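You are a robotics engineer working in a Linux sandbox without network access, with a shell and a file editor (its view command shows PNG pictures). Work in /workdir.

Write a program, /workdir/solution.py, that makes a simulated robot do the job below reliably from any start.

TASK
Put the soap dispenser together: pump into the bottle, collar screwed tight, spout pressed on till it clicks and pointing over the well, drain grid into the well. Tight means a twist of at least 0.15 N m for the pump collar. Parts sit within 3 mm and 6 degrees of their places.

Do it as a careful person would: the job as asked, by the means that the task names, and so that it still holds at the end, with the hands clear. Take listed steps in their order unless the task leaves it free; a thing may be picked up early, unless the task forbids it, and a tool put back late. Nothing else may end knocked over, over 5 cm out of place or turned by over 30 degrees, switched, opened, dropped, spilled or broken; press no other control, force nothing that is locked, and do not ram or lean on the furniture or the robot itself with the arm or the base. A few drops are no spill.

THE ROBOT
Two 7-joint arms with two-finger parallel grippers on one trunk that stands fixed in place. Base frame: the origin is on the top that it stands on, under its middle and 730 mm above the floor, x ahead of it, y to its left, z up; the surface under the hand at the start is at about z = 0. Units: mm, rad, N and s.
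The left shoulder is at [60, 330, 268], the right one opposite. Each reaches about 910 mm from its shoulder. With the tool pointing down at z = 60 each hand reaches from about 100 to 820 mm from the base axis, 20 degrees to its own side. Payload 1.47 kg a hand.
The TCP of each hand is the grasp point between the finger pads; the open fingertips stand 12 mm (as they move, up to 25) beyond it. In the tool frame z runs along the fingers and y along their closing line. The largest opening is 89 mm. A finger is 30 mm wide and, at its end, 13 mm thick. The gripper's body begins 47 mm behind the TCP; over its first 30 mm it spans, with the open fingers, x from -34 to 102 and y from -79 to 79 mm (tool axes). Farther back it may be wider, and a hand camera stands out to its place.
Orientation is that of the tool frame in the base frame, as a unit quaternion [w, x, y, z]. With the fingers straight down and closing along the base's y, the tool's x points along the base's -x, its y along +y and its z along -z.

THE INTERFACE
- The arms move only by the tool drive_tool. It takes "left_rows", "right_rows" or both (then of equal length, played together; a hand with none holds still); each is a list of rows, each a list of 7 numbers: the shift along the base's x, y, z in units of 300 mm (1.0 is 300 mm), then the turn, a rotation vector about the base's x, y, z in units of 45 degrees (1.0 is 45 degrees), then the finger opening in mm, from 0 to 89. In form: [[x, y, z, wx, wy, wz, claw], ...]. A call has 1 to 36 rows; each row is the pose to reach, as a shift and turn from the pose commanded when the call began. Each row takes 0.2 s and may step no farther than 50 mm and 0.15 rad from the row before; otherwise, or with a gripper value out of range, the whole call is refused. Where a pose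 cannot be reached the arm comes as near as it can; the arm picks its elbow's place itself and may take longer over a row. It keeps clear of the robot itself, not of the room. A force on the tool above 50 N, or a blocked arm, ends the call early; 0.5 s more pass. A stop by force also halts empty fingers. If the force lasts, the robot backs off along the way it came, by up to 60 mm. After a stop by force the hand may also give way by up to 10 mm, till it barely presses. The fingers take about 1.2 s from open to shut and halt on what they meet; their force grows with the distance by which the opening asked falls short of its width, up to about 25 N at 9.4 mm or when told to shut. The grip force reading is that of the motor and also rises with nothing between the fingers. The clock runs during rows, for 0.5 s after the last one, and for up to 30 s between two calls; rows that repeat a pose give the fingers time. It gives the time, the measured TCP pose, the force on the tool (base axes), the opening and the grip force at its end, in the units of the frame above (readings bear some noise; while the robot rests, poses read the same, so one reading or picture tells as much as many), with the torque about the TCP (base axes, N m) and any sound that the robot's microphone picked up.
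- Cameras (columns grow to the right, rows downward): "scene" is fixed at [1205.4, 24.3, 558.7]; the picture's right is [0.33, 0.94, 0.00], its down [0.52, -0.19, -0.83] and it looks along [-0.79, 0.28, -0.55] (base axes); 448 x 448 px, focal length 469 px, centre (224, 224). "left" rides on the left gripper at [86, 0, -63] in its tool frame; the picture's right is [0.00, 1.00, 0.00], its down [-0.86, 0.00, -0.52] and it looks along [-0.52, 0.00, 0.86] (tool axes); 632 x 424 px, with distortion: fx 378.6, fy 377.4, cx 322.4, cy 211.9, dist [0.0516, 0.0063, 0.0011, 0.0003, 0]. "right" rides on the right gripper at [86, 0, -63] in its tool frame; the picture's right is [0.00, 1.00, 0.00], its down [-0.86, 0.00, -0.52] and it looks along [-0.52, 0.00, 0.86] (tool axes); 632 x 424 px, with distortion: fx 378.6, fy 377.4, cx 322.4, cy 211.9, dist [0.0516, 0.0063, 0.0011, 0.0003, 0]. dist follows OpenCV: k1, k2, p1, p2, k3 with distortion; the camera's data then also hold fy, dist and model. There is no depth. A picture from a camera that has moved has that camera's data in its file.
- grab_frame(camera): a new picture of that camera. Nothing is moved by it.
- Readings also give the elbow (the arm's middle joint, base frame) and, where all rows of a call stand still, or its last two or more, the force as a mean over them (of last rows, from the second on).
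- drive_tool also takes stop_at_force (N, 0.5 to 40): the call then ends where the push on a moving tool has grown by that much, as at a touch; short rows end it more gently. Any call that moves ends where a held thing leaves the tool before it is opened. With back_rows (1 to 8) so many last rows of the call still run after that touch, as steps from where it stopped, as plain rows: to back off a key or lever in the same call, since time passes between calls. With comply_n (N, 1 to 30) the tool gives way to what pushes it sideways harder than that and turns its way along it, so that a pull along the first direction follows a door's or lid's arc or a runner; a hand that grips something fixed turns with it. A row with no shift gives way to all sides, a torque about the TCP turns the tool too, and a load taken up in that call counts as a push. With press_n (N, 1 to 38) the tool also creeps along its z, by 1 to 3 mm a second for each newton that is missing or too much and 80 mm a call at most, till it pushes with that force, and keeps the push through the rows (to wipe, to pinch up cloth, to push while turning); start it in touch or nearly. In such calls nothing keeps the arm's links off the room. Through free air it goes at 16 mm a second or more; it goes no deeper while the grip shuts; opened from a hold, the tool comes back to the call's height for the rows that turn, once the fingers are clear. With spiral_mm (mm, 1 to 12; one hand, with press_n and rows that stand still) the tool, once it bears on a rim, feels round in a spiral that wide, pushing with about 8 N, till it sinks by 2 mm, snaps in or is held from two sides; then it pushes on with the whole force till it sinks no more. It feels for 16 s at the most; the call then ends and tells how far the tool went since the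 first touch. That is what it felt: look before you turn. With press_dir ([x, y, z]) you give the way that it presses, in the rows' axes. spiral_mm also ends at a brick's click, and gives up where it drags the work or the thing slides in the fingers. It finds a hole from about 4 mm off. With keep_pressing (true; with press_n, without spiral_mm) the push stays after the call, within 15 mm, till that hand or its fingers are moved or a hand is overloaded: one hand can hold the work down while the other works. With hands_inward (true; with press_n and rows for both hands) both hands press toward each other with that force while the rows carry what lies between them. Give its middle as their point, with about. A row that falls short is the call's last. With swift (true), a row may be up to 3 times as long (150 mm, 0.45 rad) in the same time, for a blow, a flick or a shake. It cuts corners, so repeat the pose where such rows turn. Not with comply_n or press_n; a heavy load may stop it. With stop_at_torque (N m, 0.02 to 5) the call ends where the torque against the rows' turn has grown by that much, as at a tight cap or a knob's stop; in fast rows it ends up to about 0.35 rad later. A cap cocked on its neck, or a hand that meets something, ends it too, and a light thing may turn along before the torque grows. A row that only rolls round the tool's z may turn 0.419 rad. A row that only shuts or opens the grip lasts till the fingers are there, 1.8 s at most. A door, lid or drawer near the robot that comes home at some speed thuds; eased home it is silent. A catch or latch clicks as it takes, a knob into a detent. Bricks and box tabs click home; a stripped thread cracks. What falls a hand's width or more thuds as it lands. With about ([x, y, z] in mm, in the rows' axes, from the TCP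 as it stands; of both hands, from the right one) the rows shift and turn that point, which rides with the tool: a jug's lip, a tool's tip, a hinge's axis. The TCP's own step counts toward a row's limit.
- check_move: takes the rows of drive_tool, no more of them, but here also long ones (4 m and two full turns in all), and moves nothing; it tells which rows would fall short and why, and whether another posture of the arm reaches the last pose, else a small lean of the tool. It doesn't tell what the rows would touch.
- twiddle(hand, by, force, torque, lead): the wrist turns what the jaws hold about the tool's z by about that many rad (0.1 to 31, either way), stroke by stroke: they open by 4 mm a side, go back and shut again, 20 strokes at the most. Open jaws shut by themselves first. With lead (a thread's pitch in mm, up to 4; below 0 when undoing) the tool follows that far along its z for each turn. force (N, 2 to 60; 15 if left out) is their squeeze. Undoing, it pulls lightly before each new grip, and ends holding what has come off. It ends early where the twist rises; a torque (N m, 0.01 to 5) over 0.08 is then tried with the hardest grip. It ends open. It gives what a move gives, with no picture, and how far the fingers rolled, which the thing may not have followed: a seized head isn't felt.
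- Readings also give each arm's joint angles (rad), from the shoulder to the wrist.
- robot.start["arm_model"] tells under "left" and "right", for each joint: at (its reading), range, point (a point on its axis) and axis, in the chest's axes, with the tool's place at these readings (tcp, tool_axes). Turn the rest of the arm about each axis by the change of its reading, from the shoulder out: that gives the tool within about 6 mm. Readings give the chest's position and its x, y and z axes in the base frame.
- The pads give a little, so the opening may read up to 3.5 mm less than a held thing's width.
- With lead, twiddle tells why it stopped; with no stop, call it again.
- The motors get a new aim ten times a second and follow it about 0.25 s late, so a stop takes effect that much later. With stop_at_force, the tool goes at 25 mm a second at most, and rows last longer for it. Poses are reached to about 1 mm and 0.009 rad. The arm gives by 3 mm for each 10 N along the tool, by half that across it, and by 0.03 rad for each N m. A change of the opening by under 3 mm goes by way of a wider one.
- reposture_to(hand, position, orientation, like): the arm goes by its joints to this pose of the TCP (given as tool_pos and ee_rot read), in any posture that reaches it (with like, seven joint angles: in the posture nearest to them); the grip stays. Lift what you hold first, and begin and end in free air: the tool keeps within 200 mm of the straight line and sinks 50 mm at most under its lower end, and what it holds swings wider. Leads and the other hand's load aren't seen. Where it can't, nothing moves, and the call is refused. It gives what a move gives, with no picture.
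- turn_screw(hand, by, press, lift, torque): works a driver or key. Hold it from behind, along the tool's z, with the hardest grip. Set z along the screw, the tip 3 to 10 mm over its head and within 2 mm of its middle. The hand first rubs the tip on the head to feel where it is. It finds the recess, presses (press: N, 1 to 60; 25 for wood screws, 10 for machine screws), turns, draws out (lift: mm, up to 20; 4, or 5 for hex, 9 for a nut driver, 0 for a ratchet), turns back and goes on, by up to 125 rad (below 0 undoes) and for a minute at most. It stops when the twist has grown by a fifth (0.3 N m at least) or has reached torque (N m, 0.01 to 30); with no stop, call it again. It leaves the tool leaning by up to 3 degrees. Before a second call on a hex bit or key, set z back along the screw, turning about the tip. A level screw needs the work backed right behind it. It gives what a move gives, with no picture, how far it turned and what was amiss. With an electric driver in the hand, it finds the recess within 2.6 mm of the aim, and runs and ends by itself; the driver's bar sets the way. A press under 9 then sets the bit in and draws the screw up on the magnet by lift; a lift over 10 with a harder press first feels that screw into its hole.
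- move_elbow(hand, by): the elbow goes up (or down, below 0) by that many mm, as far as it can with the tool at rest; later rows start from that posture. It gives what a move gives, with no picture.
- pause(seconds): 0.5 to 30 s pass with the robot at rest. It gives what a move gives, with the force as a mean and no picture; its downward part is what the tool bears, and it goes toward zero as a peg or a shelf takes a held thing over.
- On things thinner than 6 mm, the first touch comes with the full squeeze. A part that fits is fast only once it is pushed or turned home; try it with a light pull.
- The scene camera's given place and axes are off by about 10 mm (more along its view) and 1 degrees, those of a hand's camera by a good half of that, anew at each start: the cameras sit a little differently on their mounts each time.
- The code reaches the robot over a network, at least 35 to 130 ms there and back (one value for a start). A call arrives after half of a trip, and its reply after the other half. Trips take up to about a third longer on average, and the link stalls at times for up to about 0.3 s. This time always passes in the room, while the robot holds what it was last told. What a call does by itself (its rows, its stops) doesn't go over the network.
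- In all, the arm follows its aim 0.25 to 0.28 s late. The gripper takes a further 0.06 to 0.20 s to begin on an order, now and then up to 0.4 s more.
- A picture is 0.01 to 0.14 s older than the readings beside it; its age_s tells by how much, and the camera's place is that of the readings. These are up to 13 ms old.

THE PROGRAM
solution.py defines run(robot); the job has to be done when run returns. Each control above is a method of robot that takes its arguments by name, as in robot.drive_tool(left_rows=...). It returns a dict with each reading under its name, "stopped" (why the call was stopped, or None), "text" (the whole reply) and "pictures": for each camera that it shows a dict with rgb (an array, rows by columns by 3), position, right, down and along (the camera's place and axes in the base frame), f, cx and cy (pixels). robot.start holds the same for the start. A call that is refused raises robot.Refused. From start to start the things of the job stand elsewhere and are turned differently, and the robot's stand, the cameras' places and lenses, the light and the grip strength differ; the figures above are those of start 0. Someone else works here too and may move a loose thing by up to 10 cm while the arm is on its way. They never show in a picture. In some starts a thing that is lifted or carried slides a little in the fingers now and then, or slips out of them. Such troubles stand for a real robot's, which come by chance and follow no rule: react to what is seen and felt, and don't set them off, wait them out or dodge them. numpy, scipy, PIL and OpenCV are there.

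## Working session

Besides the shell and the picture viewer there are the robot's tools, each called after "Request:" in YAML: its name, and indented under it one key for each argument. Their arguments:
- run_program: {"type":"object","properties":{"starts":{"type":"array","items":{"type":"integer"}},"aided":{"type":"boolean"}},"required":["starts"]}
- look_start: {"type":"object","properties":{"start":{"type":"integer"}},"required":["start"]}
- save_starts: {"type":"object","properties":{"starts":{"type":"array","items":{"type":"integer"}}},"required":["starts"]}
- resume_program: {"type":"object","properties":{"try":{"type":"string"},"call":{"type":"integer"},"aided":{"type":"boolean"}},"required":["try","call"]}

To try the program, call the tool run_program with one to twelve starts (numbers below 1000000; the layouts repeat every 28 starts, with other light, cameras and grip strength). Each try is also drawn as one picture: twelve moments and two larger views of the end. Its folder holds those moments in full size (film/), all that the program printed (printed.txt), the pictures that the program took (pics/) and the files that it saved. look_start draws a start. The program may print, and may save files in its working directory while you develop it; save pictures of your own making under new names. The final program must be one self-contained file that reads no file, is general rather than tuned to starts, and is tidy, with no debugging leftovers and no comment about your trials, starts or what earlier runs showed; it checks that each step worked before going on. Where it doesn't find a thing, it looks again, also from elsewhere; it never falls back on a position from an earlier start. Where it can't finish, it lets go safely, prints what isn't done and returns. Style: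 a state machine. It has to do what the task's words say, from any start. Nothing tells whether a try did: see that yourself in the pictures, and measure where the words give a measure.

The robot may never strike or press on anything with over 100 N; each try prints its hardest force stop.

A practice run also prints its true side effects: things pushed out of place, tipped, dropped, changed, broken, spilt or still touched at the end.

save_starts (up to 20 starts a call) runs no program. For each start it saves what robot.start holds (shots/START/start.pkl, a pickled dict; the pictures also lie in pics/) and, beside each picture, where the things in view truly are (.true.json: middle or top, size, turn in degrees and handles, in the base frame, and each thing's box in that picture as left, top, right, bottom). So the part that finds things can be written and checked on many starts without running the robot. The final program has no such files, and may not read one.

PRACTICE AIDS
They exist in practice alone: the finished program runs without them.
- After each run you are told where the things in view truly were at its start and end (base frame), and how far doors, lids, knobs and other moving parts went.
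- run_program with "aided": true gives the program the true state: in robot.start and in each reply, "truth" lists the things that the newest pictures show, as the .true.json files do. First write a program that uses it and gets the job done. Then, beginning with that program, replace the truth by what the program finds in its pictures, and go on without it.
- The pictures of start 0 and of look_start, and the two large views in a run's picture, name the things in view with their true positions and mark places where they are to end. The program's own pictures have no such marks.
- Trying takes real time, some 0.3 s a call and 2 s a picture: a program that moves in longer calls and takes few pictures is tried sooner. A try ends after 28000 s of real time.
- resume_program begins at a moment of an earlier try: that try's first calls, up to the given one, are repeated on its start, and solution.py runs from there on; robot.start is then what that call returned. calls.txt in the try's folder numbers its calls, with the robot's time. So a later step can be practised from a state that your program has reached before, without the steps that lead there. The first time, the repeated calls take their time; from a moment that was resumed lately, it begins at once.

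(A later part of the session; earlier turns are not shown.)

```bash
cd /workdir; cat dev/src/f_job.py; cat dev/debug.py
```

```text
# ---------------------------------------------------------------------------- the job

OVERVIEWS = [viewpoint(np.array([x, y, 0.0]), heading, lean, distance) for x, y, heading, lean, distance in (
    (660, 360, 0, 22, 400), (660, 100, 0, 22, 400), (690, 230, 0, 30, 320), (660, -60, -30, 25, 360),
    (660, 540, 20, 25, 360), (500, 460, 0, 15, 400), (500, 120, 0, 15, 400))]
SPAN = (170, 280)       # how far from its middle an overview is searched
SEEN, SURE = 0.6, 0.8   # the credit needed for a thing where it is expected, and anywhere else
MOST_SETBACKS = 18
COLLAR_DOWN = 94.0


class Job:
    """The state machine: each state is a method that returns the next one."""

    def __init__(self, robot):
        self.arm = Arm(robot)
        self.todo = list(PARTS)
        self.loose = {}         # shape: its pose in the base frame
        self.fitted = {}        # shape: its pose in the dispenser's frame
        self.missing = set()    # things that were not where they had been
        self.dropped = set()    # parts that may lie anyhow
        self.spots = np.zeros((0, 3))   # free places on the table
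        self.failed = []        # grasps that did not work out
        self.grip = None        # the held part's pose in the tool's frame
        self.width = 0.0        # its width between the pads
        self.errand = None      # the state that takes the held part on
        self.seat = None        # where it is to go, in the dispenser's frame
        self.last_seen = None   # where a dropped part left the fingers
        self.way_back = []      # the poses by which the hand gets clear of where it is
        self.screwings = 0
        self.tight = False
        self.setbacks = 0
        self.setbacks_in_hand = 0

    def run(self):
        state = self.prepare
        while state and self.setbacks < MOST_SETBACKS + 4:
            try:
                state = state()
            except (Setback, self.arm.robot.Refused) as trouble:
                self.note(trouble)
                state = self.recover
        if self.todo:
            print("Not done:", ", ".join(part.name for part in self.todo))

    def note(self, trouble):
        print("Setback:", trouble)
        self.setbacks += 1

    # ------------------------------------------------------------ what is known

    @property
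    def part(self):
        return self.todo[0]

    @property
    def dispenser(self):
        return self.loose[DISPENSER]

    def others(self, shape=None):
        """All known things but this one and the held one, each as shape and pose."""
        things = list(self.loose.items()) + [(s, self.dispenser @ pose) for s, pose in self.fitted.items()]
        return [(s, pose) for s, pose in things if s is not shape]

    def blockers(self, shape):
        held = [(self.part.shape, self.arm.tool @ self.grip)] if self.grip else []
        return self.others(shape) + held

    def refresh(self, views, shape, slack=0.0):
        """Measures a loose thing anew; a change below the slack is put down to the view."""
        known = self.loose[shape]
        doubt = ON_TABLE if shape.period or known.tilt > 10 else (30, 30, 0, 0, 0, 0)
        score, pose = best_fit(views, shape, [known], doubt, self.blockers(shape), share=0.15)
        change = np.linalg.norm(known.step_to(pose))
        if score < (SEEN if change < 8 else SURE):
            self.missing.add(shape)
            raise Setback("the %s is not where it was" % shape.name)
        if change > slack:
            self.loose[shape] = pose

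    def measure_grip(self, view):
        """Measures how the part lies in the fingers."""
        score, pose = fit_in_hand(view, self.part.shape, view.tool @ self.grip, self.others())
        if score < SEEN - 0.05:
            raise Setback("the %s is not seen in the fingers" % self.part.name)
        self.grip = view.tool.inv() @ pose

    def sits_right(self, views, part):
        """Measures a part on the dispenser."""
        shape, threaded = part.shape, part.shape is COLLAR and self.screwings > 0
        starts = [self.fitted[shape] @ Pose((0, 0, z), turn("z", yaw))
                  for z in (0, -5, 5, -10) for yaw in ((0, -8, 8) if shape is SPOUT else (0,))]
        doubt = (2, 2, 3, 2, 2, 10 if shape.period else 0)
        score, pose = best_fit(views, shape, [self.dispenser @ start for start in starts], doubt, self.others(shape))
        if score < SEEN:
            if not threaded:
                self.lose(shape, self.dispenser @ self.fitted.pop(shape).p)
            raise Setback("the %s is not seen on the dispenser" % shape.name)
        pose = self.fitted[shape] = self.dispenser.inv() @ pose
        shift = pose.p - part.seat.p
        angle = max(pose.tilt, abs(wrap(pose.yaw, shape.period)) if shape.period else 0)
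        placed = np.linalg.norm(shift[:2]) < 2.5 and shift[2] < 3.3 and angle < 4
        return threaded or (placed and (self.arm.clicked or shape is not SPOUT))

    def lose(self, shape, place):
        self.dropped.add(shape)
        self.last_seen = place

    def guesses(self, view, centre, span):
        """Poses at which the view may show the next part near the centre, however and wherever it fell."""
        part, shape = self.part, self.part.shape
        places = [(centre * (1, 1, 0), span, self.others(shape))]
        poses = [self.dispenser @ part.seat]
        if shape in (COLLAR, SPOUT):
            places += [(self.dispenser @ (WELL_X, 0, WELL_FLOOR), (50, 50), ()),
                       (self.loose[HOLDER] @ (0, 0, HOLDER_TOP), (30, 30), ())]
        if shape is PUMP:
            poses.append(self.loose[HOLDER] @ IN_HOLDER)
        for (place, extent, others), rest in itertools.product(places, part.rests):
            if (np.abs(place - centre)[:2] < np.add(span, extent)).all():
                poses += candidates(view, shape, rest.shifted(place[2] * UP), place, extent, others, count=3)
        return [pose for pose in poses if (np.abs(pose @ shape.middle - centre)[:2] < np.add(span, 5)).all()]

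    def examine(self, lead):
        """Looks closely from two sides for the next part near that point. Gives its pose or None."""
        shape, cloud, views = self.part.shape, cloud_of(self.others(self.part.shape)), []
        for heading in azimuth(lead) + np.array([-50, 50]):
            vantages = [within_reach(viewpoint(lead, heading, 0, distance)) for distance in range(180, 400, 20)]
            views.append(self.look_from(next((v for v in vantages if clearance(v, OPEN, cloud) > 19), vantages[-1])))
        starts = [pose for view in views for pose in self.guesses(view, lead, (30, 30))]
        score, pose = best_fit(views, shape, starts, ON_TABLE, self.others(shape))
        if score < 0.85:
            askew = best_fit(views, shape, starts, ANYHOW, self.others(shape))
            score, pose = askew if askew[0] > score + 0.06 else (score, pose)
        return pose if score > SEEN + 0.05 else None

    # ------------------------------------------------------------ moves

    def travel(self, goal):
        """Out of where it is, up as far as is needed, across, and down to the goal."""
        arm = self.arm
        self.back_off()
        cloud = cloud_of(self.others())
        load = self.grip @ self.part.shape.corners if self.grip else None
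        for level in range(100 if self.grip else 200, 400, 10):
            ends = [within_reach(Pose((*pose.p[:2], max(pose.p[2], level)), pose.R)) for pose in (arm.aim, goal)]
            if all(clearance(pose, max(arm.gap, arm.opening), cloud, load) > 17 for pose in line(*ends, 20)):
                break
        arm.move(*ends)
        if ends[1].p[2] > goal.p[2] + 1:
            arm.move(goal, step=5, stop_at_force=5)

    def back_off(self):
        way, self.way_back = [pose for pose in self.way_back if pose.p[2] > self.arm.aim.p[2] + 1], []
        if way:
            self.arm.move(*way, step=10)

    def look_from(self, tool):
        self.back_off()
        if not self.grip:
            self.arm.opening = OPEN
        self.travel(tool)
        return self.arm.look()

    def look_at_dispenser(self):
        """Two views from the side and from the well's end, by which it is measured anew."""
        target, yaw = self.dispenser @ (-10, 0, 85), self.dispenser.yaw
        headings = sorted((wrap(yaw - 90, 180), wrap(yaw) if abs(wrap(yaw)) < 125 else wrap(yaw + 180)),
                          key=lambda heading: abs(heading - heading_of(self.arm.aim.R)))
        views = [self.look_from(within_reach(viewpoint(target, heading, 8, 230))) for heading in headings]
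        self.refresh(views, DISPENSER)
        return views

    def let_go(self):
        self.grip = None
        self.arm.aim = self.arm.tool
        self.arm.set_fingers(self.width + PLAY)

    # ------------------------------------------------------------ states: finding things

    def prepare(self):
        self.arm.park_right()
        self.arm.reposture(OVERVIEWS[0])
        return self.calibrate

    def calibrate(self):
        """Finds the camera's true seat on the hand from views of the dispenser."""
        for overview in OVERVIEWS:
            views = [self.look_from(overview)]
            score, pose = best_fit(views, DISPENSER, candidates(views[0], DISPENSER, Pose(), views[0].aim, SPAN, ()),
                                   ON_TABLE, (), share=0.5)
            if score > SURE - 0.05:
                break
        else:
            raise Setback("the dispenser was not found")
        mount = Pose()
        for x, z, heading, lean, distance in ((0, 50, -90, 15, 300), (-30, 70, -85, 0, 240), (-30, 70, 0, 0, 240),
                                              (-30, 70, 85, 0, 240), (0, 50, 90, 15, 300)):
            views.append(self.look_from(within_reach(viewpoint(pose @ (x, 0, z), heading, lean, distance))))
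            views[-1].remount(mount)
            pose, mount = fit(views, DISPENSER, pose, ON_TABLE, reaches=(22, 14, 8, 4), mount=mount)
        pose, mount = fit(views, DISPENSER, pose, ON_TABLE, reaches=(4, 3, 2, 2), mount=mount)
        if min(credit(view, DISPENSER, pose) for view in views) < SEEN + 0.1:
            raise Setback("the views of the dispenser don't agree")
        self.arm.mount, self.loose[DISPENSER] = mount, pose
        return self.survey

    def survey(self):
        """Finds the things that stand on the table, and the free places between them."""
        arm, current = self.arm, self.part.shape
        elsewhere = {PUMP, *self.fitted, *self.dropped, current if self.grip else None}
        scores = {shape: SURE for shape in (DISPENSER, HOLDER, GRID, COLLAR, SPOUT) if shape not in elsewhere}
        self.missing, views = set(scores), []
        for overview in OVERVIEWS:
            if max(abs(arm.joints[0]), abs(arm.joints[2])) > 1.0 and views:
                arm.reposture(arm.aim)
            view = self.look_from(overview)
            views.append(view)
            for shape in scores:
                others = [thing for thing in self.blockers(shape) if thing[0] not in self.missing]
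                starts = [self.loose[shape]] if shape in self.loose else []
                starts += candidates(view, shape, Pose(), view.aim, SPAN, others)
                score, pose = best_fit([view], shape, starts, ON_TABLE, others, share=0.5)
                if score > scores[shape]:
                    scores[shape], self.loose[shape] = score, pose
                    self.missing.discard(shape)
                if shape is HOLDER and shape in self.loose and current is PUMP and not (self.grip or self.fitted):
                    self.loose[PUMP] = self.loose[HOLDER] @ IN_HOLDER
            if len(views) > 1 and not self.missing & {DISPENSER, HOLDER, current}:
                break
        if DISPENSER in self.missing or HOLDER not in self.loose:
            raise Setback("the dispenser or the holder was not found")
        for shape in self.missing - {HOLDER}:
            self.loose.pop(shape, None)
        self.spots = free_spots(views)
        if self.grip:
            return self.errand
        if current in self.fitted:
            return self.inspect
        return self.search if current in self.dropped or current in self.missing else self.pick

    def search(self):
        """Finds the next part where it has fallen or was laid down, in whatever way it lies."""
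        shape, tried = self.part.shape, []
        self.loose.pop(shape, None)
        near = self.dispenser.p if self.last_seen is None else self.last_seen
        for overview in sorted(OVERVIEWS[:2], key=lambda tool: abs(tool.p[1] - near[1])) + OVERVIEWS[2:]:
            view = self.look_from(overview)
            leads = [best_fit([view], shape, [start], ON_TABLE, self.others(), share=0.5)
                     for start in self.guesses(view, view.aim, SPAN)]
            for score, lead in sorted(leads, key=cost_of, reverse=True)[:3]:
                middle = lead @ shape.middle
                if score > 0.5 and all(np.linalg.norm(middle - other) > 25 for other in tried):
                    tried.append(middle)
                    pose = self.examine(middle)
                    if pose:
                        self.loose[shape] = pose
                        return self.pick
        self.setbacks += MOST_SETBACKS // 3
        raise Setback("the %s was not found" % shape.name)

    # ------------------------------------------------------------ states: fitting a part

    def pick(self):
        """Takes the part for fitting it or, where it lies badly for that, for laying it down better."""
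        arm, part, shape = self.arm, self.part, self.part.shape
        pose, cloud = self.loose[shape], cloud_of(self.others(shape))
        tool, self.width = best_grasp(part, pose, self.dispenser, cloud, self.failed), part.width
        self.errand = self.carry if tool else self.lay_down
        if not tool:
            tool, self.width = best_handle(part, pose, cloud, self.failed) or (None, 0)
        if not tool:
            self.failed = []
            raise Setback("there is no room to take the " + part.name)
        hold = pose.inv() @ tool
        self.back_off()
        arm.opening = self.width + PLAY
        self.failed.append(tool)
        self.travel(way_down(part, tool)[0])
        self.refresh([arm.look()], shape)
        self.way_back = way_down(part, self.loose[shape] @ hold)[::-1]
        arm.move(self.way_back[0], step=5, stop_at_force=4)
        self.refresh([arm.look()], shape)
        arm.approach(self.loose[shape] @ hold)
        arm.set_fingers(0)
        if abs(arm.gap - self.width) > 3.5:
            self.let_go()
            raise Setback("the fingers did not close on the " + part.name)
        self.failed.pop()
        self.grip = arm.tool.inv() @ self.loose.pop(shape)
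        if self.errand == self.carry:
            self.grip = squared(part, self.grip)
        arm.clicked &= shape is not SPOUT
        at_its_place = np.linalg.norm((self.dispenser @ part.seat.p - pose.p)[:2]) < 30
        self.way_back = way_in(part, arm.aim, self.dispenser)[1:] if at_its_place else way_up(part, arm.aim)
        self.setbacks_in_hand = 0
        return self.errand

    def carry(self):
        """Brings the held part over its place."""
        part = self.part
        cost, seat = best_seat(part, self.grip, self.dispenser, cloud_of(self.others()))
        if cost == np.inf:
            return self.lay_down
        self.seat = self.dispenser.inv() @ seat
        self.travel(way_in(part, seat @ self.grip.inv(), self.dispenser)[-1])
        return self.align

    def align(self):
        """Looks at the held part and its place, and lines them up."""
        arm, part = self.arm, self.part
        for _ in range(6):
            view = arm.look()
            self.measure_grip(view)
            self.refresh([view], DISPENSER, slack=3.5 if part.shape is GRID else 0)
            way = way_in(part, self.dispenser @ self.seat @ self.grip.inv(), self.dispenser)
            miss = arm.tool.step_to(way[1])
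            shift, swing = np.linalg.norm(miss[:3]), np.linalg.norm(miss[3:])
            if shift < 4 and swing < 2:
                self.way_back = way[1:]
                return self.insert
            if strain(way, part.width, cloud_of(self.others())) == np.inf:
                break
            self.way_back = way[2:]
            arm.move(way[2] if swing > 5 else way[1], step=4, stop_at_force=4)
        raise Setback("the %s could not be lined up" % part.name)

    def insert(self):
        """Lowers the part into its place, giving way to what pushes it aside; the spout is pressed till it clicks."""
        arm, part = self.arm, self.part
        goal = self.dispenser @ self.seat @ self.grip.inv()
        arm.approach(goal.shifted((part.snug + 4) * UP), step=3)
        for attempt in range(6):
            force = 3.5 + (1.5 * attempt if part.shape is SPOUT else 0)
            touched = arm.sink(max(arm.tool.p[2] - goal.p[2], 0) + 7, force, step=1.2)
            short = arm.tool.p[2] - goal.p[2]
            if arm.clicked if part.shape is SPOUT else touched and short < 0.28 * part.snug:
                return self.release
            if not touched or short < -5:
                self.missing.add(DISPENSER)
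                raise Setback("the %s went past its place" % part.name)
            arm.go(arm.aim.shifted(0.25 * np.clip(arm.force, -4, 4) * (1, 1, 0)), hold=1)
        raise Setback("the %s did not go home" % part.name)

    def release(self):
        arm, part = self.arm, self.part
        self.fitted[part.shape] = self.dispenser.inv() @ arm.tool @ self.grip
        self.let_go()
        self.way_back = way_in(part, arm.aim, self.dispenser)[1:]
        return self.inspect

    def inspect(self):
        """Checks the part on the dispenser, and chooses what it still needs."""
        views = self.look_at_dispenser()
        if self.part.shape is GRID:
            self.todo.insert(0, PARTS[-2])
            if self.sits_right(views, self.part):
                self.todo.pop(0)
        part, shape = self.part, self.part.shape
        if not self.sits_right(views, part):
            self.note("the %s does not sit right" % part.name)
            self.loose[shape] = self.dispenser @ self.fitted.pop(shape)
            self.lose(shape, self.loose[shape].p)
            return self.pick if self.setbacks < MOST_SETBACKS else self.finish
        if shape is COLLAR and not (self.tight and self.fitted[shape].p[2] < COLLAR_DOWN + 2.5):
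            return self.screw if self.screwings < 4 else self.finish
        self.todo.pop(0)
        return self.survey if self.todo else self.finish

    def screw(self):
        """Runs the collar down its thread, then tightens it in a short stroke."""
        arm, part = self.arm, self.part
        height = min(self.fitted[COLLAR].p[2], part.seat.p[2])

        def grasp():
            collar = Pose(self.dispenser @ (NECK_X, 0, height))
            return collar @ part.hold(aimed(azimuth(collar.p)))

        arm.opening = 54
        self.travel(grasp().shifted(55 * UP))
        self.refresh([arm.look()], DISPENSER)
        self.way_back = [arm.aim]
        arm.approach(grasp())
        start, torque = arm.tool.p[2], max(0.25 - 0.04 * self.screwings, 0.17)
        turns = max(height - COLLAR_DOWN, 0) / PITCH + 0.6
        self.screwings += 1
        self.tight = any(arm.twiddle(turns / 2, 0.07) for _ in range(2)) and arm.twiddle(0.08, torque)
        self.fitted[COLLAR] = Pose((NECK_X, 0, max(height + arm.tool.p[2] - start, COLLAR_DOWN)))
        return self.inspect

    # ------------------------------------------------------------ states: troubles and the end

    def recover(self):
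        """Gets clear, and goes on with the held part or from a new look at everything."""
        arm = self.arm
        if self.grip:
            self.setbacks_in_hand += 1
            arm.set_fingers(0)
            if arm.gap < 2:
                print("The %s has slipped out of the fingers." % self.part.name)
                self.lose(self.part.shape, arm.tool.p)
                self.let_go()
        self.back_off()
        spent = self.setbacks >= MOST_SETBACKS
        if self.grip and (spent or self.setbacks_in_hand > 3):
            self.errand = self.lay_down
        if self.grip and DISPENSER not in self.missing:
            return self.errand
        arm.go(within_reach(Pose((*arm.aim.p[:2], max(arm.aim.p[2], 260)), arm.aim.R)), step=15, stop_at_force=10)
        if spent:
            return self.lay_down if self.grip else self.finish
        return self.survey if DISPENSER in self.loose else self.calibrate

    def lay_down(self):
        """Sets the held part on a free place of the table, righted as far as the hand can lean."""
        arm, part = self.arm, self.part
        self.errand = self.lay_down
        tool = best_release(part, self.grip, self.width, self.spots, cloud_of(self.others()), arm.tool.p)
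        self.travel(within_reach(tool.shifted(50 * UP)))
        self.way_back = [arm.aim]
        if not arm.go(tool.shifted(8 * UP), step=5, hold=0, stop_at_force=3):
            arm.sink(20, force=3)
        self.lose(part.shape, arm.tool.p)
        self.let_go()
        self.way_back = [within_reach(arm.aim @ Pose((0, 0, -35)))]
        self.note("the %s was laid down to be taken anew" % part.name)
        return self.recover

    def finish(self):
        self.travel(OVERVIEWS[0])
        return None


def run(robot):
    Job(robot).run()


# ==== practice only: logging ====
import pickle as _pk, time as _tm, traceback as _tb
np.set_printoptions(precision=2, suppress=True, linewidth=220)
_L = open('log.txt', 'w', buffering=1); _S = dict(n=0, truth={}, state='', job=None)
_TN = {'soap dispenser': DISPENSER, 'pump holder': HOLDER, 'pump collar': COLLAR, 'pump spout': SPOUT, 'drain grid': GRID, 'soap pump': PUMP}
_NM = {v: k for k, v in _TN.items()}
def _log(*a): print(*a, file=_L)
def _ps(p): return '%s yaw %.1f tilt %.1f' % (p.p, p.yaw, p.tilt) if p else None
def _tr(shape):
    t = _S['truth'].get(_NM[shape])
    if not t: return ''
    c = np.array(t['centre'][:2], float)
    if shape is SPOUT and t['tilt'] < 20: c -= 22.5 * turn('z', t['yaw'])[:2, 0]
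    return ' TRUE %s z%s yaw %s tilt %s' % (c, t['foot_top_z'], t['yaw'], t['tilt'])
class _Robot:
    def __init__(s, r): s._r = r; s.start = r.start; s.Refused = r.Refused; s.k = 0
    def __getattr__(s, name):
        f = getattr(s._r, name)
        def call(**kw):
            s.k += 1; rep = f(**kw)
            if name == 'grab_frame':
                _S['truth'] = {**(_S['truth'] if _S['state'] in ('survey', 'search', 'inspect') else {}), **{t['name']: t for t in rep.get('truth') or []}}; _S['n'] += 1; j = _S['job']
                d = dict(rep['pictures'][kw['camera']]); d['rep'] = {k: v for k, v in j.arm.reply.items() if k not in ('pictures', 'arm_model')}; d['truth'] = rep.get('truth')
                pk = lambda p: p and (p.p, p.R)
                d['job'] = dict(mount=pk(j.arm.mount), grip=pk(j.grip), loose={_NM[k]: pk(v) for k, v in j.loose.items()}, fitted={_NM[k]: pk(v) for k, v in j.fitted.items()}, part=j.todo and j.part.name, state=_S['state'])
                _S['n'] == 1 and _log(list(rep)); nm = 'v%02d_%s_%s' % (_S['n'], j.part.name if j.todo else 'end', _S['state']); _pk.dump(d, open(nm + '.pkl', 'wb')); _log('  #%d look' % s.k, nm)
            elif 'left_tool_pos' in rep:
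                t = tool_pose(rep, 'left'); ex = [l for l in rep['text'].split('\n') if l and not l.startswith(('left_', 'right_', 'chest', 'time', 'stopped', 'left joints allow', 'right joints allow'))]
                _log('  #%d %s%s t%.0f' % (s.k, name[:5], len(kw.get('left_rows', [])) or '', rep['time']), t.p, 'h%.1f l%.1f' % (heading_of(t.R), np.degrees(np.arcsin(t.R[2, 0]))), 'F', rep.get('left_mean force', rep['left_contact_force']), 'Tz', rep['left_ft_torque'][2], 'gap', rep['left_finger_gap'], rep['left_gripper_force'], 'J', np.round(rep['left_joint angles'], 1), (rep['stopped'] or '')[:70], ex or '')
            return rep
        return call
def _wrap(name, after):
    f = getattr(Job, name)
    def g(self, *a, **k):
        r = f(self, *a, **k); after(self, r, *a); return r
    setattr(Job, name, g)
_bf = best_fit
def best_fit(views, shape, *a, **k):
    r = _bf(views, shape, *a, **k)
    if _S['state'] in ('survey', 'calibrate'): _S.setdefault('det', []).append('%s %.2f' % (shape.name[:4], r[0]))
    elif _S['state'] != 'search' or len(views) > 1: _log('    fit', shape.name, 'credit %.2f' % r[0], _ps(r[1]), _tr(shape))
    return r
_fh = fit_in_hand
def fit_in_hand(view, shape, known, others):
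    r = _fh(view, shape, known, others); _log('    held', shape.name, 'credit %.2f change %.1f' % (r[0], np.linalg.norm(known.step_to(r[1]))), _ps(r[1]), _tr(shape)); return r
_wrap('sits_right', lambda j, r, v, part: _log('    fitted', part.name, r, j.fitted[part.shape].p - part.seat.p, _ps(j.fitted[part.shape])))
_wrap('note', lambda j, r, t: _log('!! SETBACK', t))
_wrap('measure_grip', lambda j, r, v: _log('    grip', j.grip.p, 'axis', j.grip.R[:, 2] * 57.3))
_ap = Arm.approach
def _approach(self, goal, **k):
    _ap(self, goal, **k); _log('    approach miss', self.tool.step_to(goal))
Arm.approach = _approach
_wrap('calibrate', lambda j, r: _log('    mount', _S.pop('det'), Pose().step_to(j.arm.mount), _ps(j.dispenser), _tr(DISPENSER)))
_wrap('survey', lambda j, r: [_log('    scores', _S.pop('det'), len(j.spots))] + [_log('    found', s.name, _ps(p), _tr(s)) for s, p in j.loose.items()])
def _state(name):
    f = getattr(Job, name)
    def g(self):
        _S['state'] = name; _log('==', name, self.part.name if self.todo else '', 'real %.0f' % (_tm.time() - _S['t0']))
        return f(self)
    setattr(Job, name, g)
import inspect as _in
for _n, _f in list(vars(Job).items()):
    if callable(_f) and _n in 'align search lay_down make_room put_back retake tap prepare calibrate survey pick carry insert press release inspect screw tighten advance recover finish set_down review point regrasp unscrew give_up'.split(): _state(_n)
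def run(robot):
    _S['t0'] = _tm.time(); _S['job'] = j = Job(_Robot(robot))
    try: j.run()
    except Exception: _log(_tb.format_exc()); print(_tb.format_exc()[-600:])
    _log('end real %.0f' % (_tm.time() - _S['t0']))
```

Request:
resume_program:
  try: "022_start14"
  call: 18
  aided: true

```text
start 14: the program ran to its end; ended at 130 s after 41 calls; force stops 0; side effects: none; picture: runs/023_start14/film.png
truly, at the start (base frame, mm): soap dispenser middle [616.0, 282.0, 53.0], turned 85.0 degrees; soap pump middle [652.0, 80.0, 73.0], turned 79.0 degrees; drain grid middle [684.0, 506.0, 17.0], turned 116.0 degrees; pump collar middle [755.0, 67.0, 9.0], turned 93.0 degrees; pump spout middle [711.0, 184.0, 12.0], turned 106.0 degrees; tea towel middle [452.0, -20.0, 3.0]; egg middle [418.0, 267.0, 26.0], turned 77.0 degrees; egg middle [418.0, 317.0, 26.0], turned 77.0 degrees; pump holder middle [652.0, 80.0, 48.0], turned 79.0 degrees; side plate middle [420.0, 300.0, 10.0], turned 90.0 degrees; measuring jug middle [200.0, -20.0, 73.0], turned -120.0 degrees; mug middle [170.0, 220.0, 48.0], turned -130.0 degrees; spray bottle middle [470.0, -360.0, 135.0], turned -150.0 degrees
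truly, at the end (base frame, mm): soap dispenser middle [616.0, 282.0, 53.0], turned 85.0 degrees; soap pump middle [653.0, 81.0, 73.0], turned 80.0 degrees; drain grid middle [684.0, 506.0, 17.0], turned 116.0 degrees; pump collar middle [754.0, 97.0, 9.0], turned 93.0 degrees; pump spout middle [700.0, 210.0, 12.0], turned 106.0 degrees; pump holder middle [653.0, 81.0, 48.0], turned 80.0 degrees; spray bottle trigger middle [502.0, -342.0, 225.0], turned to -0.0 degrees (shut 0.0, open 20.0); egg middle [418.0, 267.0, 26.0], turned 77.0 degrees; side plate middle [420.0, 300.0, 10.0], turned 90.0 degrees; egg middle [418.0, 317.0, 26.0], turned 77.0 degrees; tea towel middle [452.0, -20.0, 3.0]; spray bottle middle [470.0, -360.0, 135.0], turned -150.0 degrees; kitchen scale middle [240.0, -280.0, 9.0], turned -90.0 degrees; measuring jug middle [200.0, -20.0, 73.0], turned -120.0 degrees
truly, parts that move: spray bottle trigger turns from 0 (shut) to 20 (open) degrees: -0 at the start, -0 to -0 on the way, -0 at the end
over [669.   98.9 304.8] [-0.11  0.17  0.35] ([755.0, 67.0, 9.0], 93.0, 0) 
touch [-15.     5.4   78.54]
dragged (-10, -40, 0) [730.   31.5  97.1] [-0.04 -0.53  0.07] ([755.0, 67.0, 9.0], 93.0, 0) 
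lifted [727.5  32.3 127.1] [ 0.8  0.2 -0.1] ([755.0, 67.0, 9.0], 93.0, 0) 
over [667.4 100.9 303.9] [ 0.34 -0.06 -0.3 ] ([755.0, 67.0, 9.0], 93.0, 0) 
touch [-0.77  0.69 -0.03]
dragged (0, 30, 0) [755.5  94.8  45.3] [ 0.24 -0.79  2.9 ] ([755.0, 97.0, 8.0], 93.0, 0) 
lifted [755.9  95.1  82.3] [-0.39 -0.27  0.07] ([754.0, 97.0, 9.0], 93.0, 0) 
over [667.8 101.1 300.4] [-0.23  0.35  0.  ] ([711.0, 184.0, 12.0], 106.0, 0) 
touch [ 0.4  -0.01  0.07]
dragged (40, 0, 0) [731.7 166.4  52.3] [-0.8  0.1  2.6] ([716.0, 184.0, 12.0], 106.0, 0) 
lifted [731.7 167.1  80.7] [-0.2 -0.5 -0.2] ([716.0, 184.0, 12.0], 106.0, 0) 
over [667.6  99.  302.8] [-0.06  0.04  0.08] ([716.0, 184.0, 12.0], 106.0, 0) 
touch [-0.1  -0.27  0.07]
dragged (-20, 30, 0) [703.6 185.1  52. ] [ 0.35 -1.91  5.29] ([701.0, 209.0, 12.0], 106.0, 1) 
lifted [701.6 186.6  88.6] [ 0.03 -0.26  0.38] ([700.0, 210.0, 12.0], 106.0, 0)
```

```bash
cd /workdir; cut -c1-260 runs/023_start14/log.txt; cat dev/t12.py; cat dev/off.py; cat dev/sub.py
```

```text
  #1 drive5 t42 [666.6 101.2 220.1] h0.1 l22.1 F [-0.06, -0.02, -0.41] Tz 0.0 gap 0.0 15.7 J [ 0.6  0.4 -0.2  1.7 -0.1  0.7  0.5]  
  #2 drive5 t44 [669.   98.9 304.8] h0.1 l22.1 F [-0.11, 0.17, 0.35] Tz -0.02 gap 0.0 22.6 J [ 0.6  0.3 -0.2  1.5 -0.1  0.9  0.4]  
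['stopped', 'text', 'taken', 'truth', 'pictures']
  #3 look v01_pump_
  #4 drive20 t46 [727.9  76.9 246.7] h-41.8 l5.1 F [0.4, -0.3, 0.3] Tz 0.0 gap 0.0 23.0 J [ 0.4  1.  -0.   0.4  0.   1.6 -0.4]  ['left hand out of reach, approached as far as the arm can: row 10 (row 10: the arm is stretched; short by 4.0 mm and 0.017 rad)']
  #5 drive36 t51 [739.6  70.9 145.4] h-50.8 l2.2 F [0.3, 0.3, 0.9] Tz 0.0 gap 0.0 22.8 J [ 0.4  1.2 -0.   0.4  0.   1.5 -0.5]  ['left hand out of reach, approached as far as the arm can: row 22 (row 22: the arm is stretched; short by 5.0 mm and 0.017 rad)']
  #6 drive26 t57 [740.   72.4 119.8] h-50.8 l2.5 F [0.3, 0.8, 0.8] Tz -0.03 gap 0.0 23.0 J [ 0.4  1.1 -0.   0.7  0.   1.3 -0.5]  
  #7 drive13 t60 [730.   31.5  97.1] h-50.8 l2.5 F [-0.04, -0.53, 0.07] Tz 0.01 gap 0.0 23.3 J [ 0.4  1.2 -0.   0.5 -0.   1.3 -0.5]  
  #8 look v02_pump_
  #9 drive6 t62 [727.5  32.3 127.1] h-50.8 l2.5 F [0.8, 0.2, -0.1] Tz 0.01 gap 0.0 23.2 J [ 0.4  1.2 -0.   0.5  0.   1.4 -0.5]  ['left hand out of reach, approached as far as the arm can: row 4 (row 4: the arm is stretched; short by 10.0 mm and 0.0 rad)']
  #10 look v03_pump_
  #11 drive6 t63 [727.3  32.4 138.6] h-50.8 l2.7 F [1.0, 0.2, 0.7] Tz -0.02 gap 0.0 23.3 J [ 0.4  1.2 -0.   0.4  0.   1.5 -0.5]  ['left hand out of reach, approached as far as the arm can: row 1 (row 1: the arm is stretched; short by 12.0 mm and 0.0 rad)']
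  #12 drive14 t66 [667.4 100.9 303.9] h-0.1 l21.8 F [0.34, -0.06, -0.3] Tz 0.04 gap 0.0 23.0 J [ 0.6  0.3 -0.3  1.5 -0.1  0.9  0.4]  
  #13 look v04_pump_
  #14 drive20 t71 [755.6  64.4 103.7] h-60.4 l24.8 F [0.08, -0.08, -0.55] Tz 0.01 gap 0.0 22.5 J [ 0.2  0.9  0.1  1.2  0.3  0.8 -1. ]  
  #15 drive12 t74 [755.8  64.2  56.8] h-60.4 l24.8 F [-0.11, -0.01, -0.24] Tz 0.0 gap 0.0 23.0 J [ 0.2  1.   0.1  1.2  0.3  0.7 -1. ]  
  #16 drive26 t77 [755.9  64.8  45.3] h-60.4 l24.8 F [-0.4, 0.4, 0.4] Tz 0.0 gap 0.0 23.1 J [ 0.2  1.   0.1  1.2  0.3  0.7 -1. ] stopped in row 16 (left hand): the force on the tool changed by as muc 
  #17 drive10 t80 [755.5  94.8  45.3] h-60.4 l24.9 F [0.24, -0.79, 2.9] Tz 0.03 gap 0.0 22.5 J [ 0.2  0.9  0.1  1.3  0.3  0.6 -1.1]  
  #18 look v05_pump_
  #19 drive6 t82 [755.9  95.1  82.3] h-60.4 l24.8 F [-0.39, -0.27, 0.07] Tz -0.03 gap 0.0 22.6 J [ 0.2  0.9  0.1  1.3  0.3  0.7 -1. ]  
  #20 look v06_pump_
  #21 drive7 t84 [755.6  95.6 217.7] h-60.4 l24.8 F [-0.24, -0.11, 0.43] Tz -0.01 gap 0.0 22.8 J [ 0.2  0.7  0.1  1.1  0.3  1.  -0.9]  
  #22 drive16 t88 [667.8 101.1 300.4] h0.2 l21.8 F [-0.23, 0.35, 0.0] Tz 0.03 gap 0.0 23.2 J [ 0.6  0.3 -0.2  1.5 -0.1  0.9  0.4]  
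  #23 look v07_pump_
  #24 drive27 t92 [710.3 159.7 236.7] h81.2 l22.8 F [-0.6, -0.6, -0.3] Tz 0.02 gap 0.0 22.6 J [ 0.5  1.1 -0.4  0.4 -0.   1.8  1.7]  ['left hand out of reach, approached as far as the arm can: row 20 (row 20: the arm is stretched; short by 6.0 mm and 0.087 rad)
  #25 drive36 t100 [717.4 165.7  63.4] h90.1 l24.8 F [0.1, -0.6, 0.5] Tz -0.02 gap 0.0 22.2 J [ 0.6  1.2 -0.4  0.8 -0.   1.4  1.9]  
  #26 drive1 t101 [717.5 165.7  63.6] h90.1 l24.8 F [-0.05, 0.07, -0.4] Tz 0.0 gap 0.0 23.4 J [ 0.6  1.2 -0.4  0.8 -0.   1.4  1.9]  
  #27 drive26 t104 [717.6 165.7  52.4] h90.1 l24.8 F [-1.0, -0.3, 0.6] Tz -0.03 gap 0.0 22.9 J [ 0.6  1.2 -0.4  0.8 -0.   1.4  1.9] stopped in row 13 (left hand): the force on the tool changed by as muc 
  #28 drive12 t105 [731.7 166.4  52.3] h90.0 l24.7 F [-0.8, 0.1, 2.6] Tz 0.01 gap 0.0 22.0 J [ 0.5  1.4 -0.4  0.4  0.   1.5  1.9]  ['left hand out of reach, approached as far as the arm can: row 4 (row 4: the arm is stretched; short by 0.0 mm and 0.0 rad)']
  #29 look v08_pump_
  #30 drive6 t107 [731.7 167.1  80.7] h90.0 l24.7 F [-0.2, -0.5, -0.2] Tz 0.02 gap 0.0 22.8 J [ 0.5  1.3 -0.4  0.4  0.   1.6  1.9]  ['left hand out of reach, approached as far as the arm can: row 4 (row 4: the arm is stretched; short by 11.0 mm and 0.0 rad)']
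  #31 look v09_pump_
  #32 drive7 t108 [731.  167.4  99.6] h90.0 l24.6 F [0.0, 0.2, 0.0] Tz -0.02 gap 0.0 22.5 J [ 0.5  1.3 -0.4  0.4  0.   1.6  1.9]  ['left hand out of reach, approached as far as the arm can: row 1 (row 1: the arm is stretched; short by 9.0 mm and 0.0 rad)']
  #33 drive23 t113 [667.6  99.  302.8] h0.4 l22.1 F [-0.06, 0.04, 0.08] Tz 0.0 gap 0.0 22.8 J [ 0.5  0.3 -0.1  1.5 -0.1  0.9  0.5]  
  #34 look v10_pump_
  #35 drive26 t119 [722.2 154.3 110.7] h90.0 l-20.2 F [0.02, -0.06, -0.63] Tz -0.01 gap 0.0 22.6 J [ 0.3  0.8 -0.2  1.2  0.5  1.1  1.5]  
  #36 drive12 t122 [721.7 156.9  63.7] h90.0 l-20.2 F [-0.19, 0.37, 0.07] Tz 0.0 gap 0.0 22.7 J [ 0.3  0.9 -0.2  1.2  0.6  1.   1.4]  
  #37 drive26 t125 [722.1 156.3  52. ] h90.0 l-20.0 F [0.4, 0.1, 0.4] Tz -0.02 gap 0.0 21.8 J [ 0.3  0.9 -0.2  1.2  0.6  1.   1.4] stopped in row 15 (left hand): the force on the tool changed by as muc 
  #38 drive12 t128 [703.6 185.1  52. ] h89.9 l-20.1 F [0.35, -1.91, 5.29] Tz 0.0 gap 0.0 22.0 J [ 0.2  0.8 -0.2  1.4  0.6  1.   1.4]  
  #39 look v11_pump_
  #40 drive6 t130 [701.6 186.6  88.6] h90.1 l-20.0 F [0.03, -0.26, 0.38] Tz 0.01 gap 0.0 22.9 J [ 0.2  0.8 -0.2  1.4  0.6  1.   1.4]  
  #41 look v12_pump_
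exec(open('dev/off.py').read())
import collections
rng=np.random.default_rng(int(sys.argv[2])); mode=sys.argv[1]; R=collections.defaultdict(collections.Counter); t00=time.time(); bad=[]
while time.time()-t00<float(sys.argv[3]):
    s=rng.integers(28)
    if s==22: continue
    T=layout(s); W={n:(sh,tpose(T[k])) for n,k,sh in (('dispenser','soap dispenser',DISPENSER),('holder','pump holder',HOLDER),('collar','pump collar',COLLAR),('spout','pump spout',SPOUT),('grid','drain grid',GRID))}
    k=rng.integers(1 if mode=='move' else 0,4); part=PARTS[k]; D=W['dispenser'][1]
    for p in PARTS[:k]: W[p.name]=(p.shape,D@p.seat)
    home=(W.pop(part.name)[1] if k else W['holder'][1])@part.shape.middle; cloud=cloud_of(W.values()); a=rng.uniform(0,7)
    if mode=='move': r=0; c=home+rng.uniform(50,100)*np.array([np.cos(a),np.sin(a),0])
    else: r=rng.integers(len(part.rests)); c=home+rng.uniform()*(D@part.seat.p-home)+rng.uniform(0,90)*np.array([np.cos(a),np.sin(a),0])
    pose=Pose((*c[:2],0),turn('z',rng.uniform(0,360)))@part.rests[r]; own=pose@part.shape.cloud
    if own[:,0].max()>790 or cKDTree(cloud[:,:2]).query(own[:,:2])[0].min()<(10 if mode=='move' else 1): continue
    g=best_grasp(part,pose,D,cloud,[]); key=(part.name,int(r))
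    if g: R[key]['direct']+=1; continue
    h=best_handle(part,pose,cloud,[])
    if h:
        gr=h[0].inv()@pose; R[key]['h%d'%(round((best_posture(part,gr,h[1])[1]@gr).tilt/15)*15)]+=1
    else:
        without=lambda n: cloud_of([v for q,v in W.items() if q not in n])
        free=lambda n: bool(best_handle(part,pose,without(n),[]))
        R[key]['NONE '+('holder' if free(['holder']) else 'disp' if free(['dispenser','pump','collar','spout']) else 'other')]+=1
for k in sorted(R): print(k,dict(R[k]))
import sys,glob,pickle,time,json,os
os.environ.setdefault('OMP_NUM_THREADS','1')
src=''.join(open(f).read() for f in sorted(glob.glob('/workdir/dev/src/[a-y]_*.py')))
exec(compile(src,'sol','exec'))
np.set_printoptions(precision=2,suppress=True,linewidth=200)
def qmat(q): return Rotation.from_quat([q[1],q[2],q[3],q[0]]).as_matrix()
M4=Pose().nudged(np.r_[-3.6,-3.2,3.0,np.degrees([-7.9e-3,-7.3e-3,-3.5e-3])])
def load(f,mount=M4):
    p=pickle.load(open(f,'rb'))
    if 'pictures' in p: rep=p; p=p['pictures']['left']
    else: rep=p['rep']
    v=View(p,Pose(rep['left_tool_pos'],qmat(rep['left_ee_rot'])),rep['left_finger_gap'],mount); v.raw=p['rgb']; v.truth=p.get('truth'); v.name=f; return v
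def V(r,*ns): return [load(f'runs/{r}_start4/{n}.pkl') for n in ns]
def P(x,y,yaw,z=0): return Pose((x,y,z),turn('z',yaw))
def overlay(v,items,size=(632,424),crop=True,fingers=False):
    es=[Edges(v,s,p,o,3) for s,p,o in items]
    q=np.vstack([e.pixels for e in es]) if es else np.zeros((0,2))
    if crop and len(q): lo=q.min(0)-12; hi=q.max(0)+12; Z=min(size[0]/(hi-lo)[0],size[1]/(hi-lo)[1])
    else: lo=np.zeros(2); Z=size[0]/632
    A=np.array([[Z,0,-lo[0]*Z],[0,Z,-lo[1]*Z]])
    im=cv2.warpAffine(v.raw,A,size,flags=cv2.INTER_CUBIC)
    for e in es:
        hit=((np.abs(e.offsets)<e.tolerance)&(e.strengths>FAINTEST)).any(1)
        for p,h in zip(e.pixels,hit): cv2.circle(im,tuple(np.round((p-lo)*Z).astype(int).tolist()),1,(0,255,0) if h else (255,0,0),-1)
    if fingers:
        m=cv2.warpAffine(v.fingers*255,A,size)>127
        cs,_=cv2.findContours(m.astype(np.uint8),cv2.RETR_LIST,cv2.CHAIN_APPROX_NONE); cv2.drawContours(im,cs,-1,(255,255,0),1)
    cv2.putText(im,'/'.join(v.name.split('/')[-2:])+' '+' '.join('%.2f'%e.support() for e in es),(3,12),0,.42,(255,255,0),1)
    return im
def sheet(ims,out,cols=3):
    ims=list(ims)
    while len(ims)%cols: ims.append(ims[0]*0)
    cv2.imwrite(out,np.vstack([np.hstack(ims[k:k+cols]) for k in range(0,len(ims),cols)])[:,:,::-1])
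def cal13(s):
    a=pickle.load(open('dev/cal13.pkl','rb'))[s]; return Pose(a[0],a[1]),Pose(a[2],a[3])
NAMES={'soap dispenser':DISPENSER,'pump holder':HOLDER,'pump collar':COLLAR,'pump spout':SPOUT,'drain grid':GRID}
def tpose(t):
    q=P(*t['centre'][:2],t['yaw'],t['foot_top_z'][0])
    return q@Pose((-22.5,0,0)) if t['name']=='pump spout' else q
def layout(s):
    T={}
    for c in ('scene','left','right'):
        for t in json.load(open(f'shots/{s}/pics/000_{c}.true.json'))['things']: T[t['name']]=t
    return T
def lean_of(R): return np.degrees(np.arcsin(R[2,0]))

ALL=dict(NAMES); ALL['soap pump']=PUMP; NM={v:k for k,v in ALL.items()}
def loadj(f):
    d=pickle.load(open(f,'rb')); j=d['job']; up=lambda a: a and Pose(*a)
    v=load(f,up(j['mount'])); v.grip=up(j['grip']); v.loose={ALL[k]:up(a) for k,a in j['loose'].items()}; v.fitted={ALL[k]:up(a) for k,a in j['fitted'].items()}
    v.part=next((p for p in PARTS if p.name==j['part']),None); v.T={t['name']:t for t in v.truth or []}
    v.things=list(v.loose.items())+[(s,v.loose[DISPENSER]@p) for s,p in v.fitted.items()]
    if v.grip: v.things.append((v.part.shape,v.tool@v.grip))
    return v
def rest(v,s): return [t for t in v.things if t[0] is not s]
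def g1(pat): return sorted(glob.glob(pat))[0]
A,B,C,D,E_,F=['/workdir/dev/src/'+n for n in ('a_geometry.py','b_models.py','c_vision.py','d_arm.py','e_plan.py','f_job.py')]
def sub(f,a,b):
    s=open(f).read(); assert s.count(a)==1,(f,a,s.count(a)); open(f,'w').write(s.replace(a,b))
def cut(f,a,z,b):
    s=open(f).read(); i=s.index(a); j=s.index(z,i); open(f,'w').write(s[:i]+b+s[j:])
```

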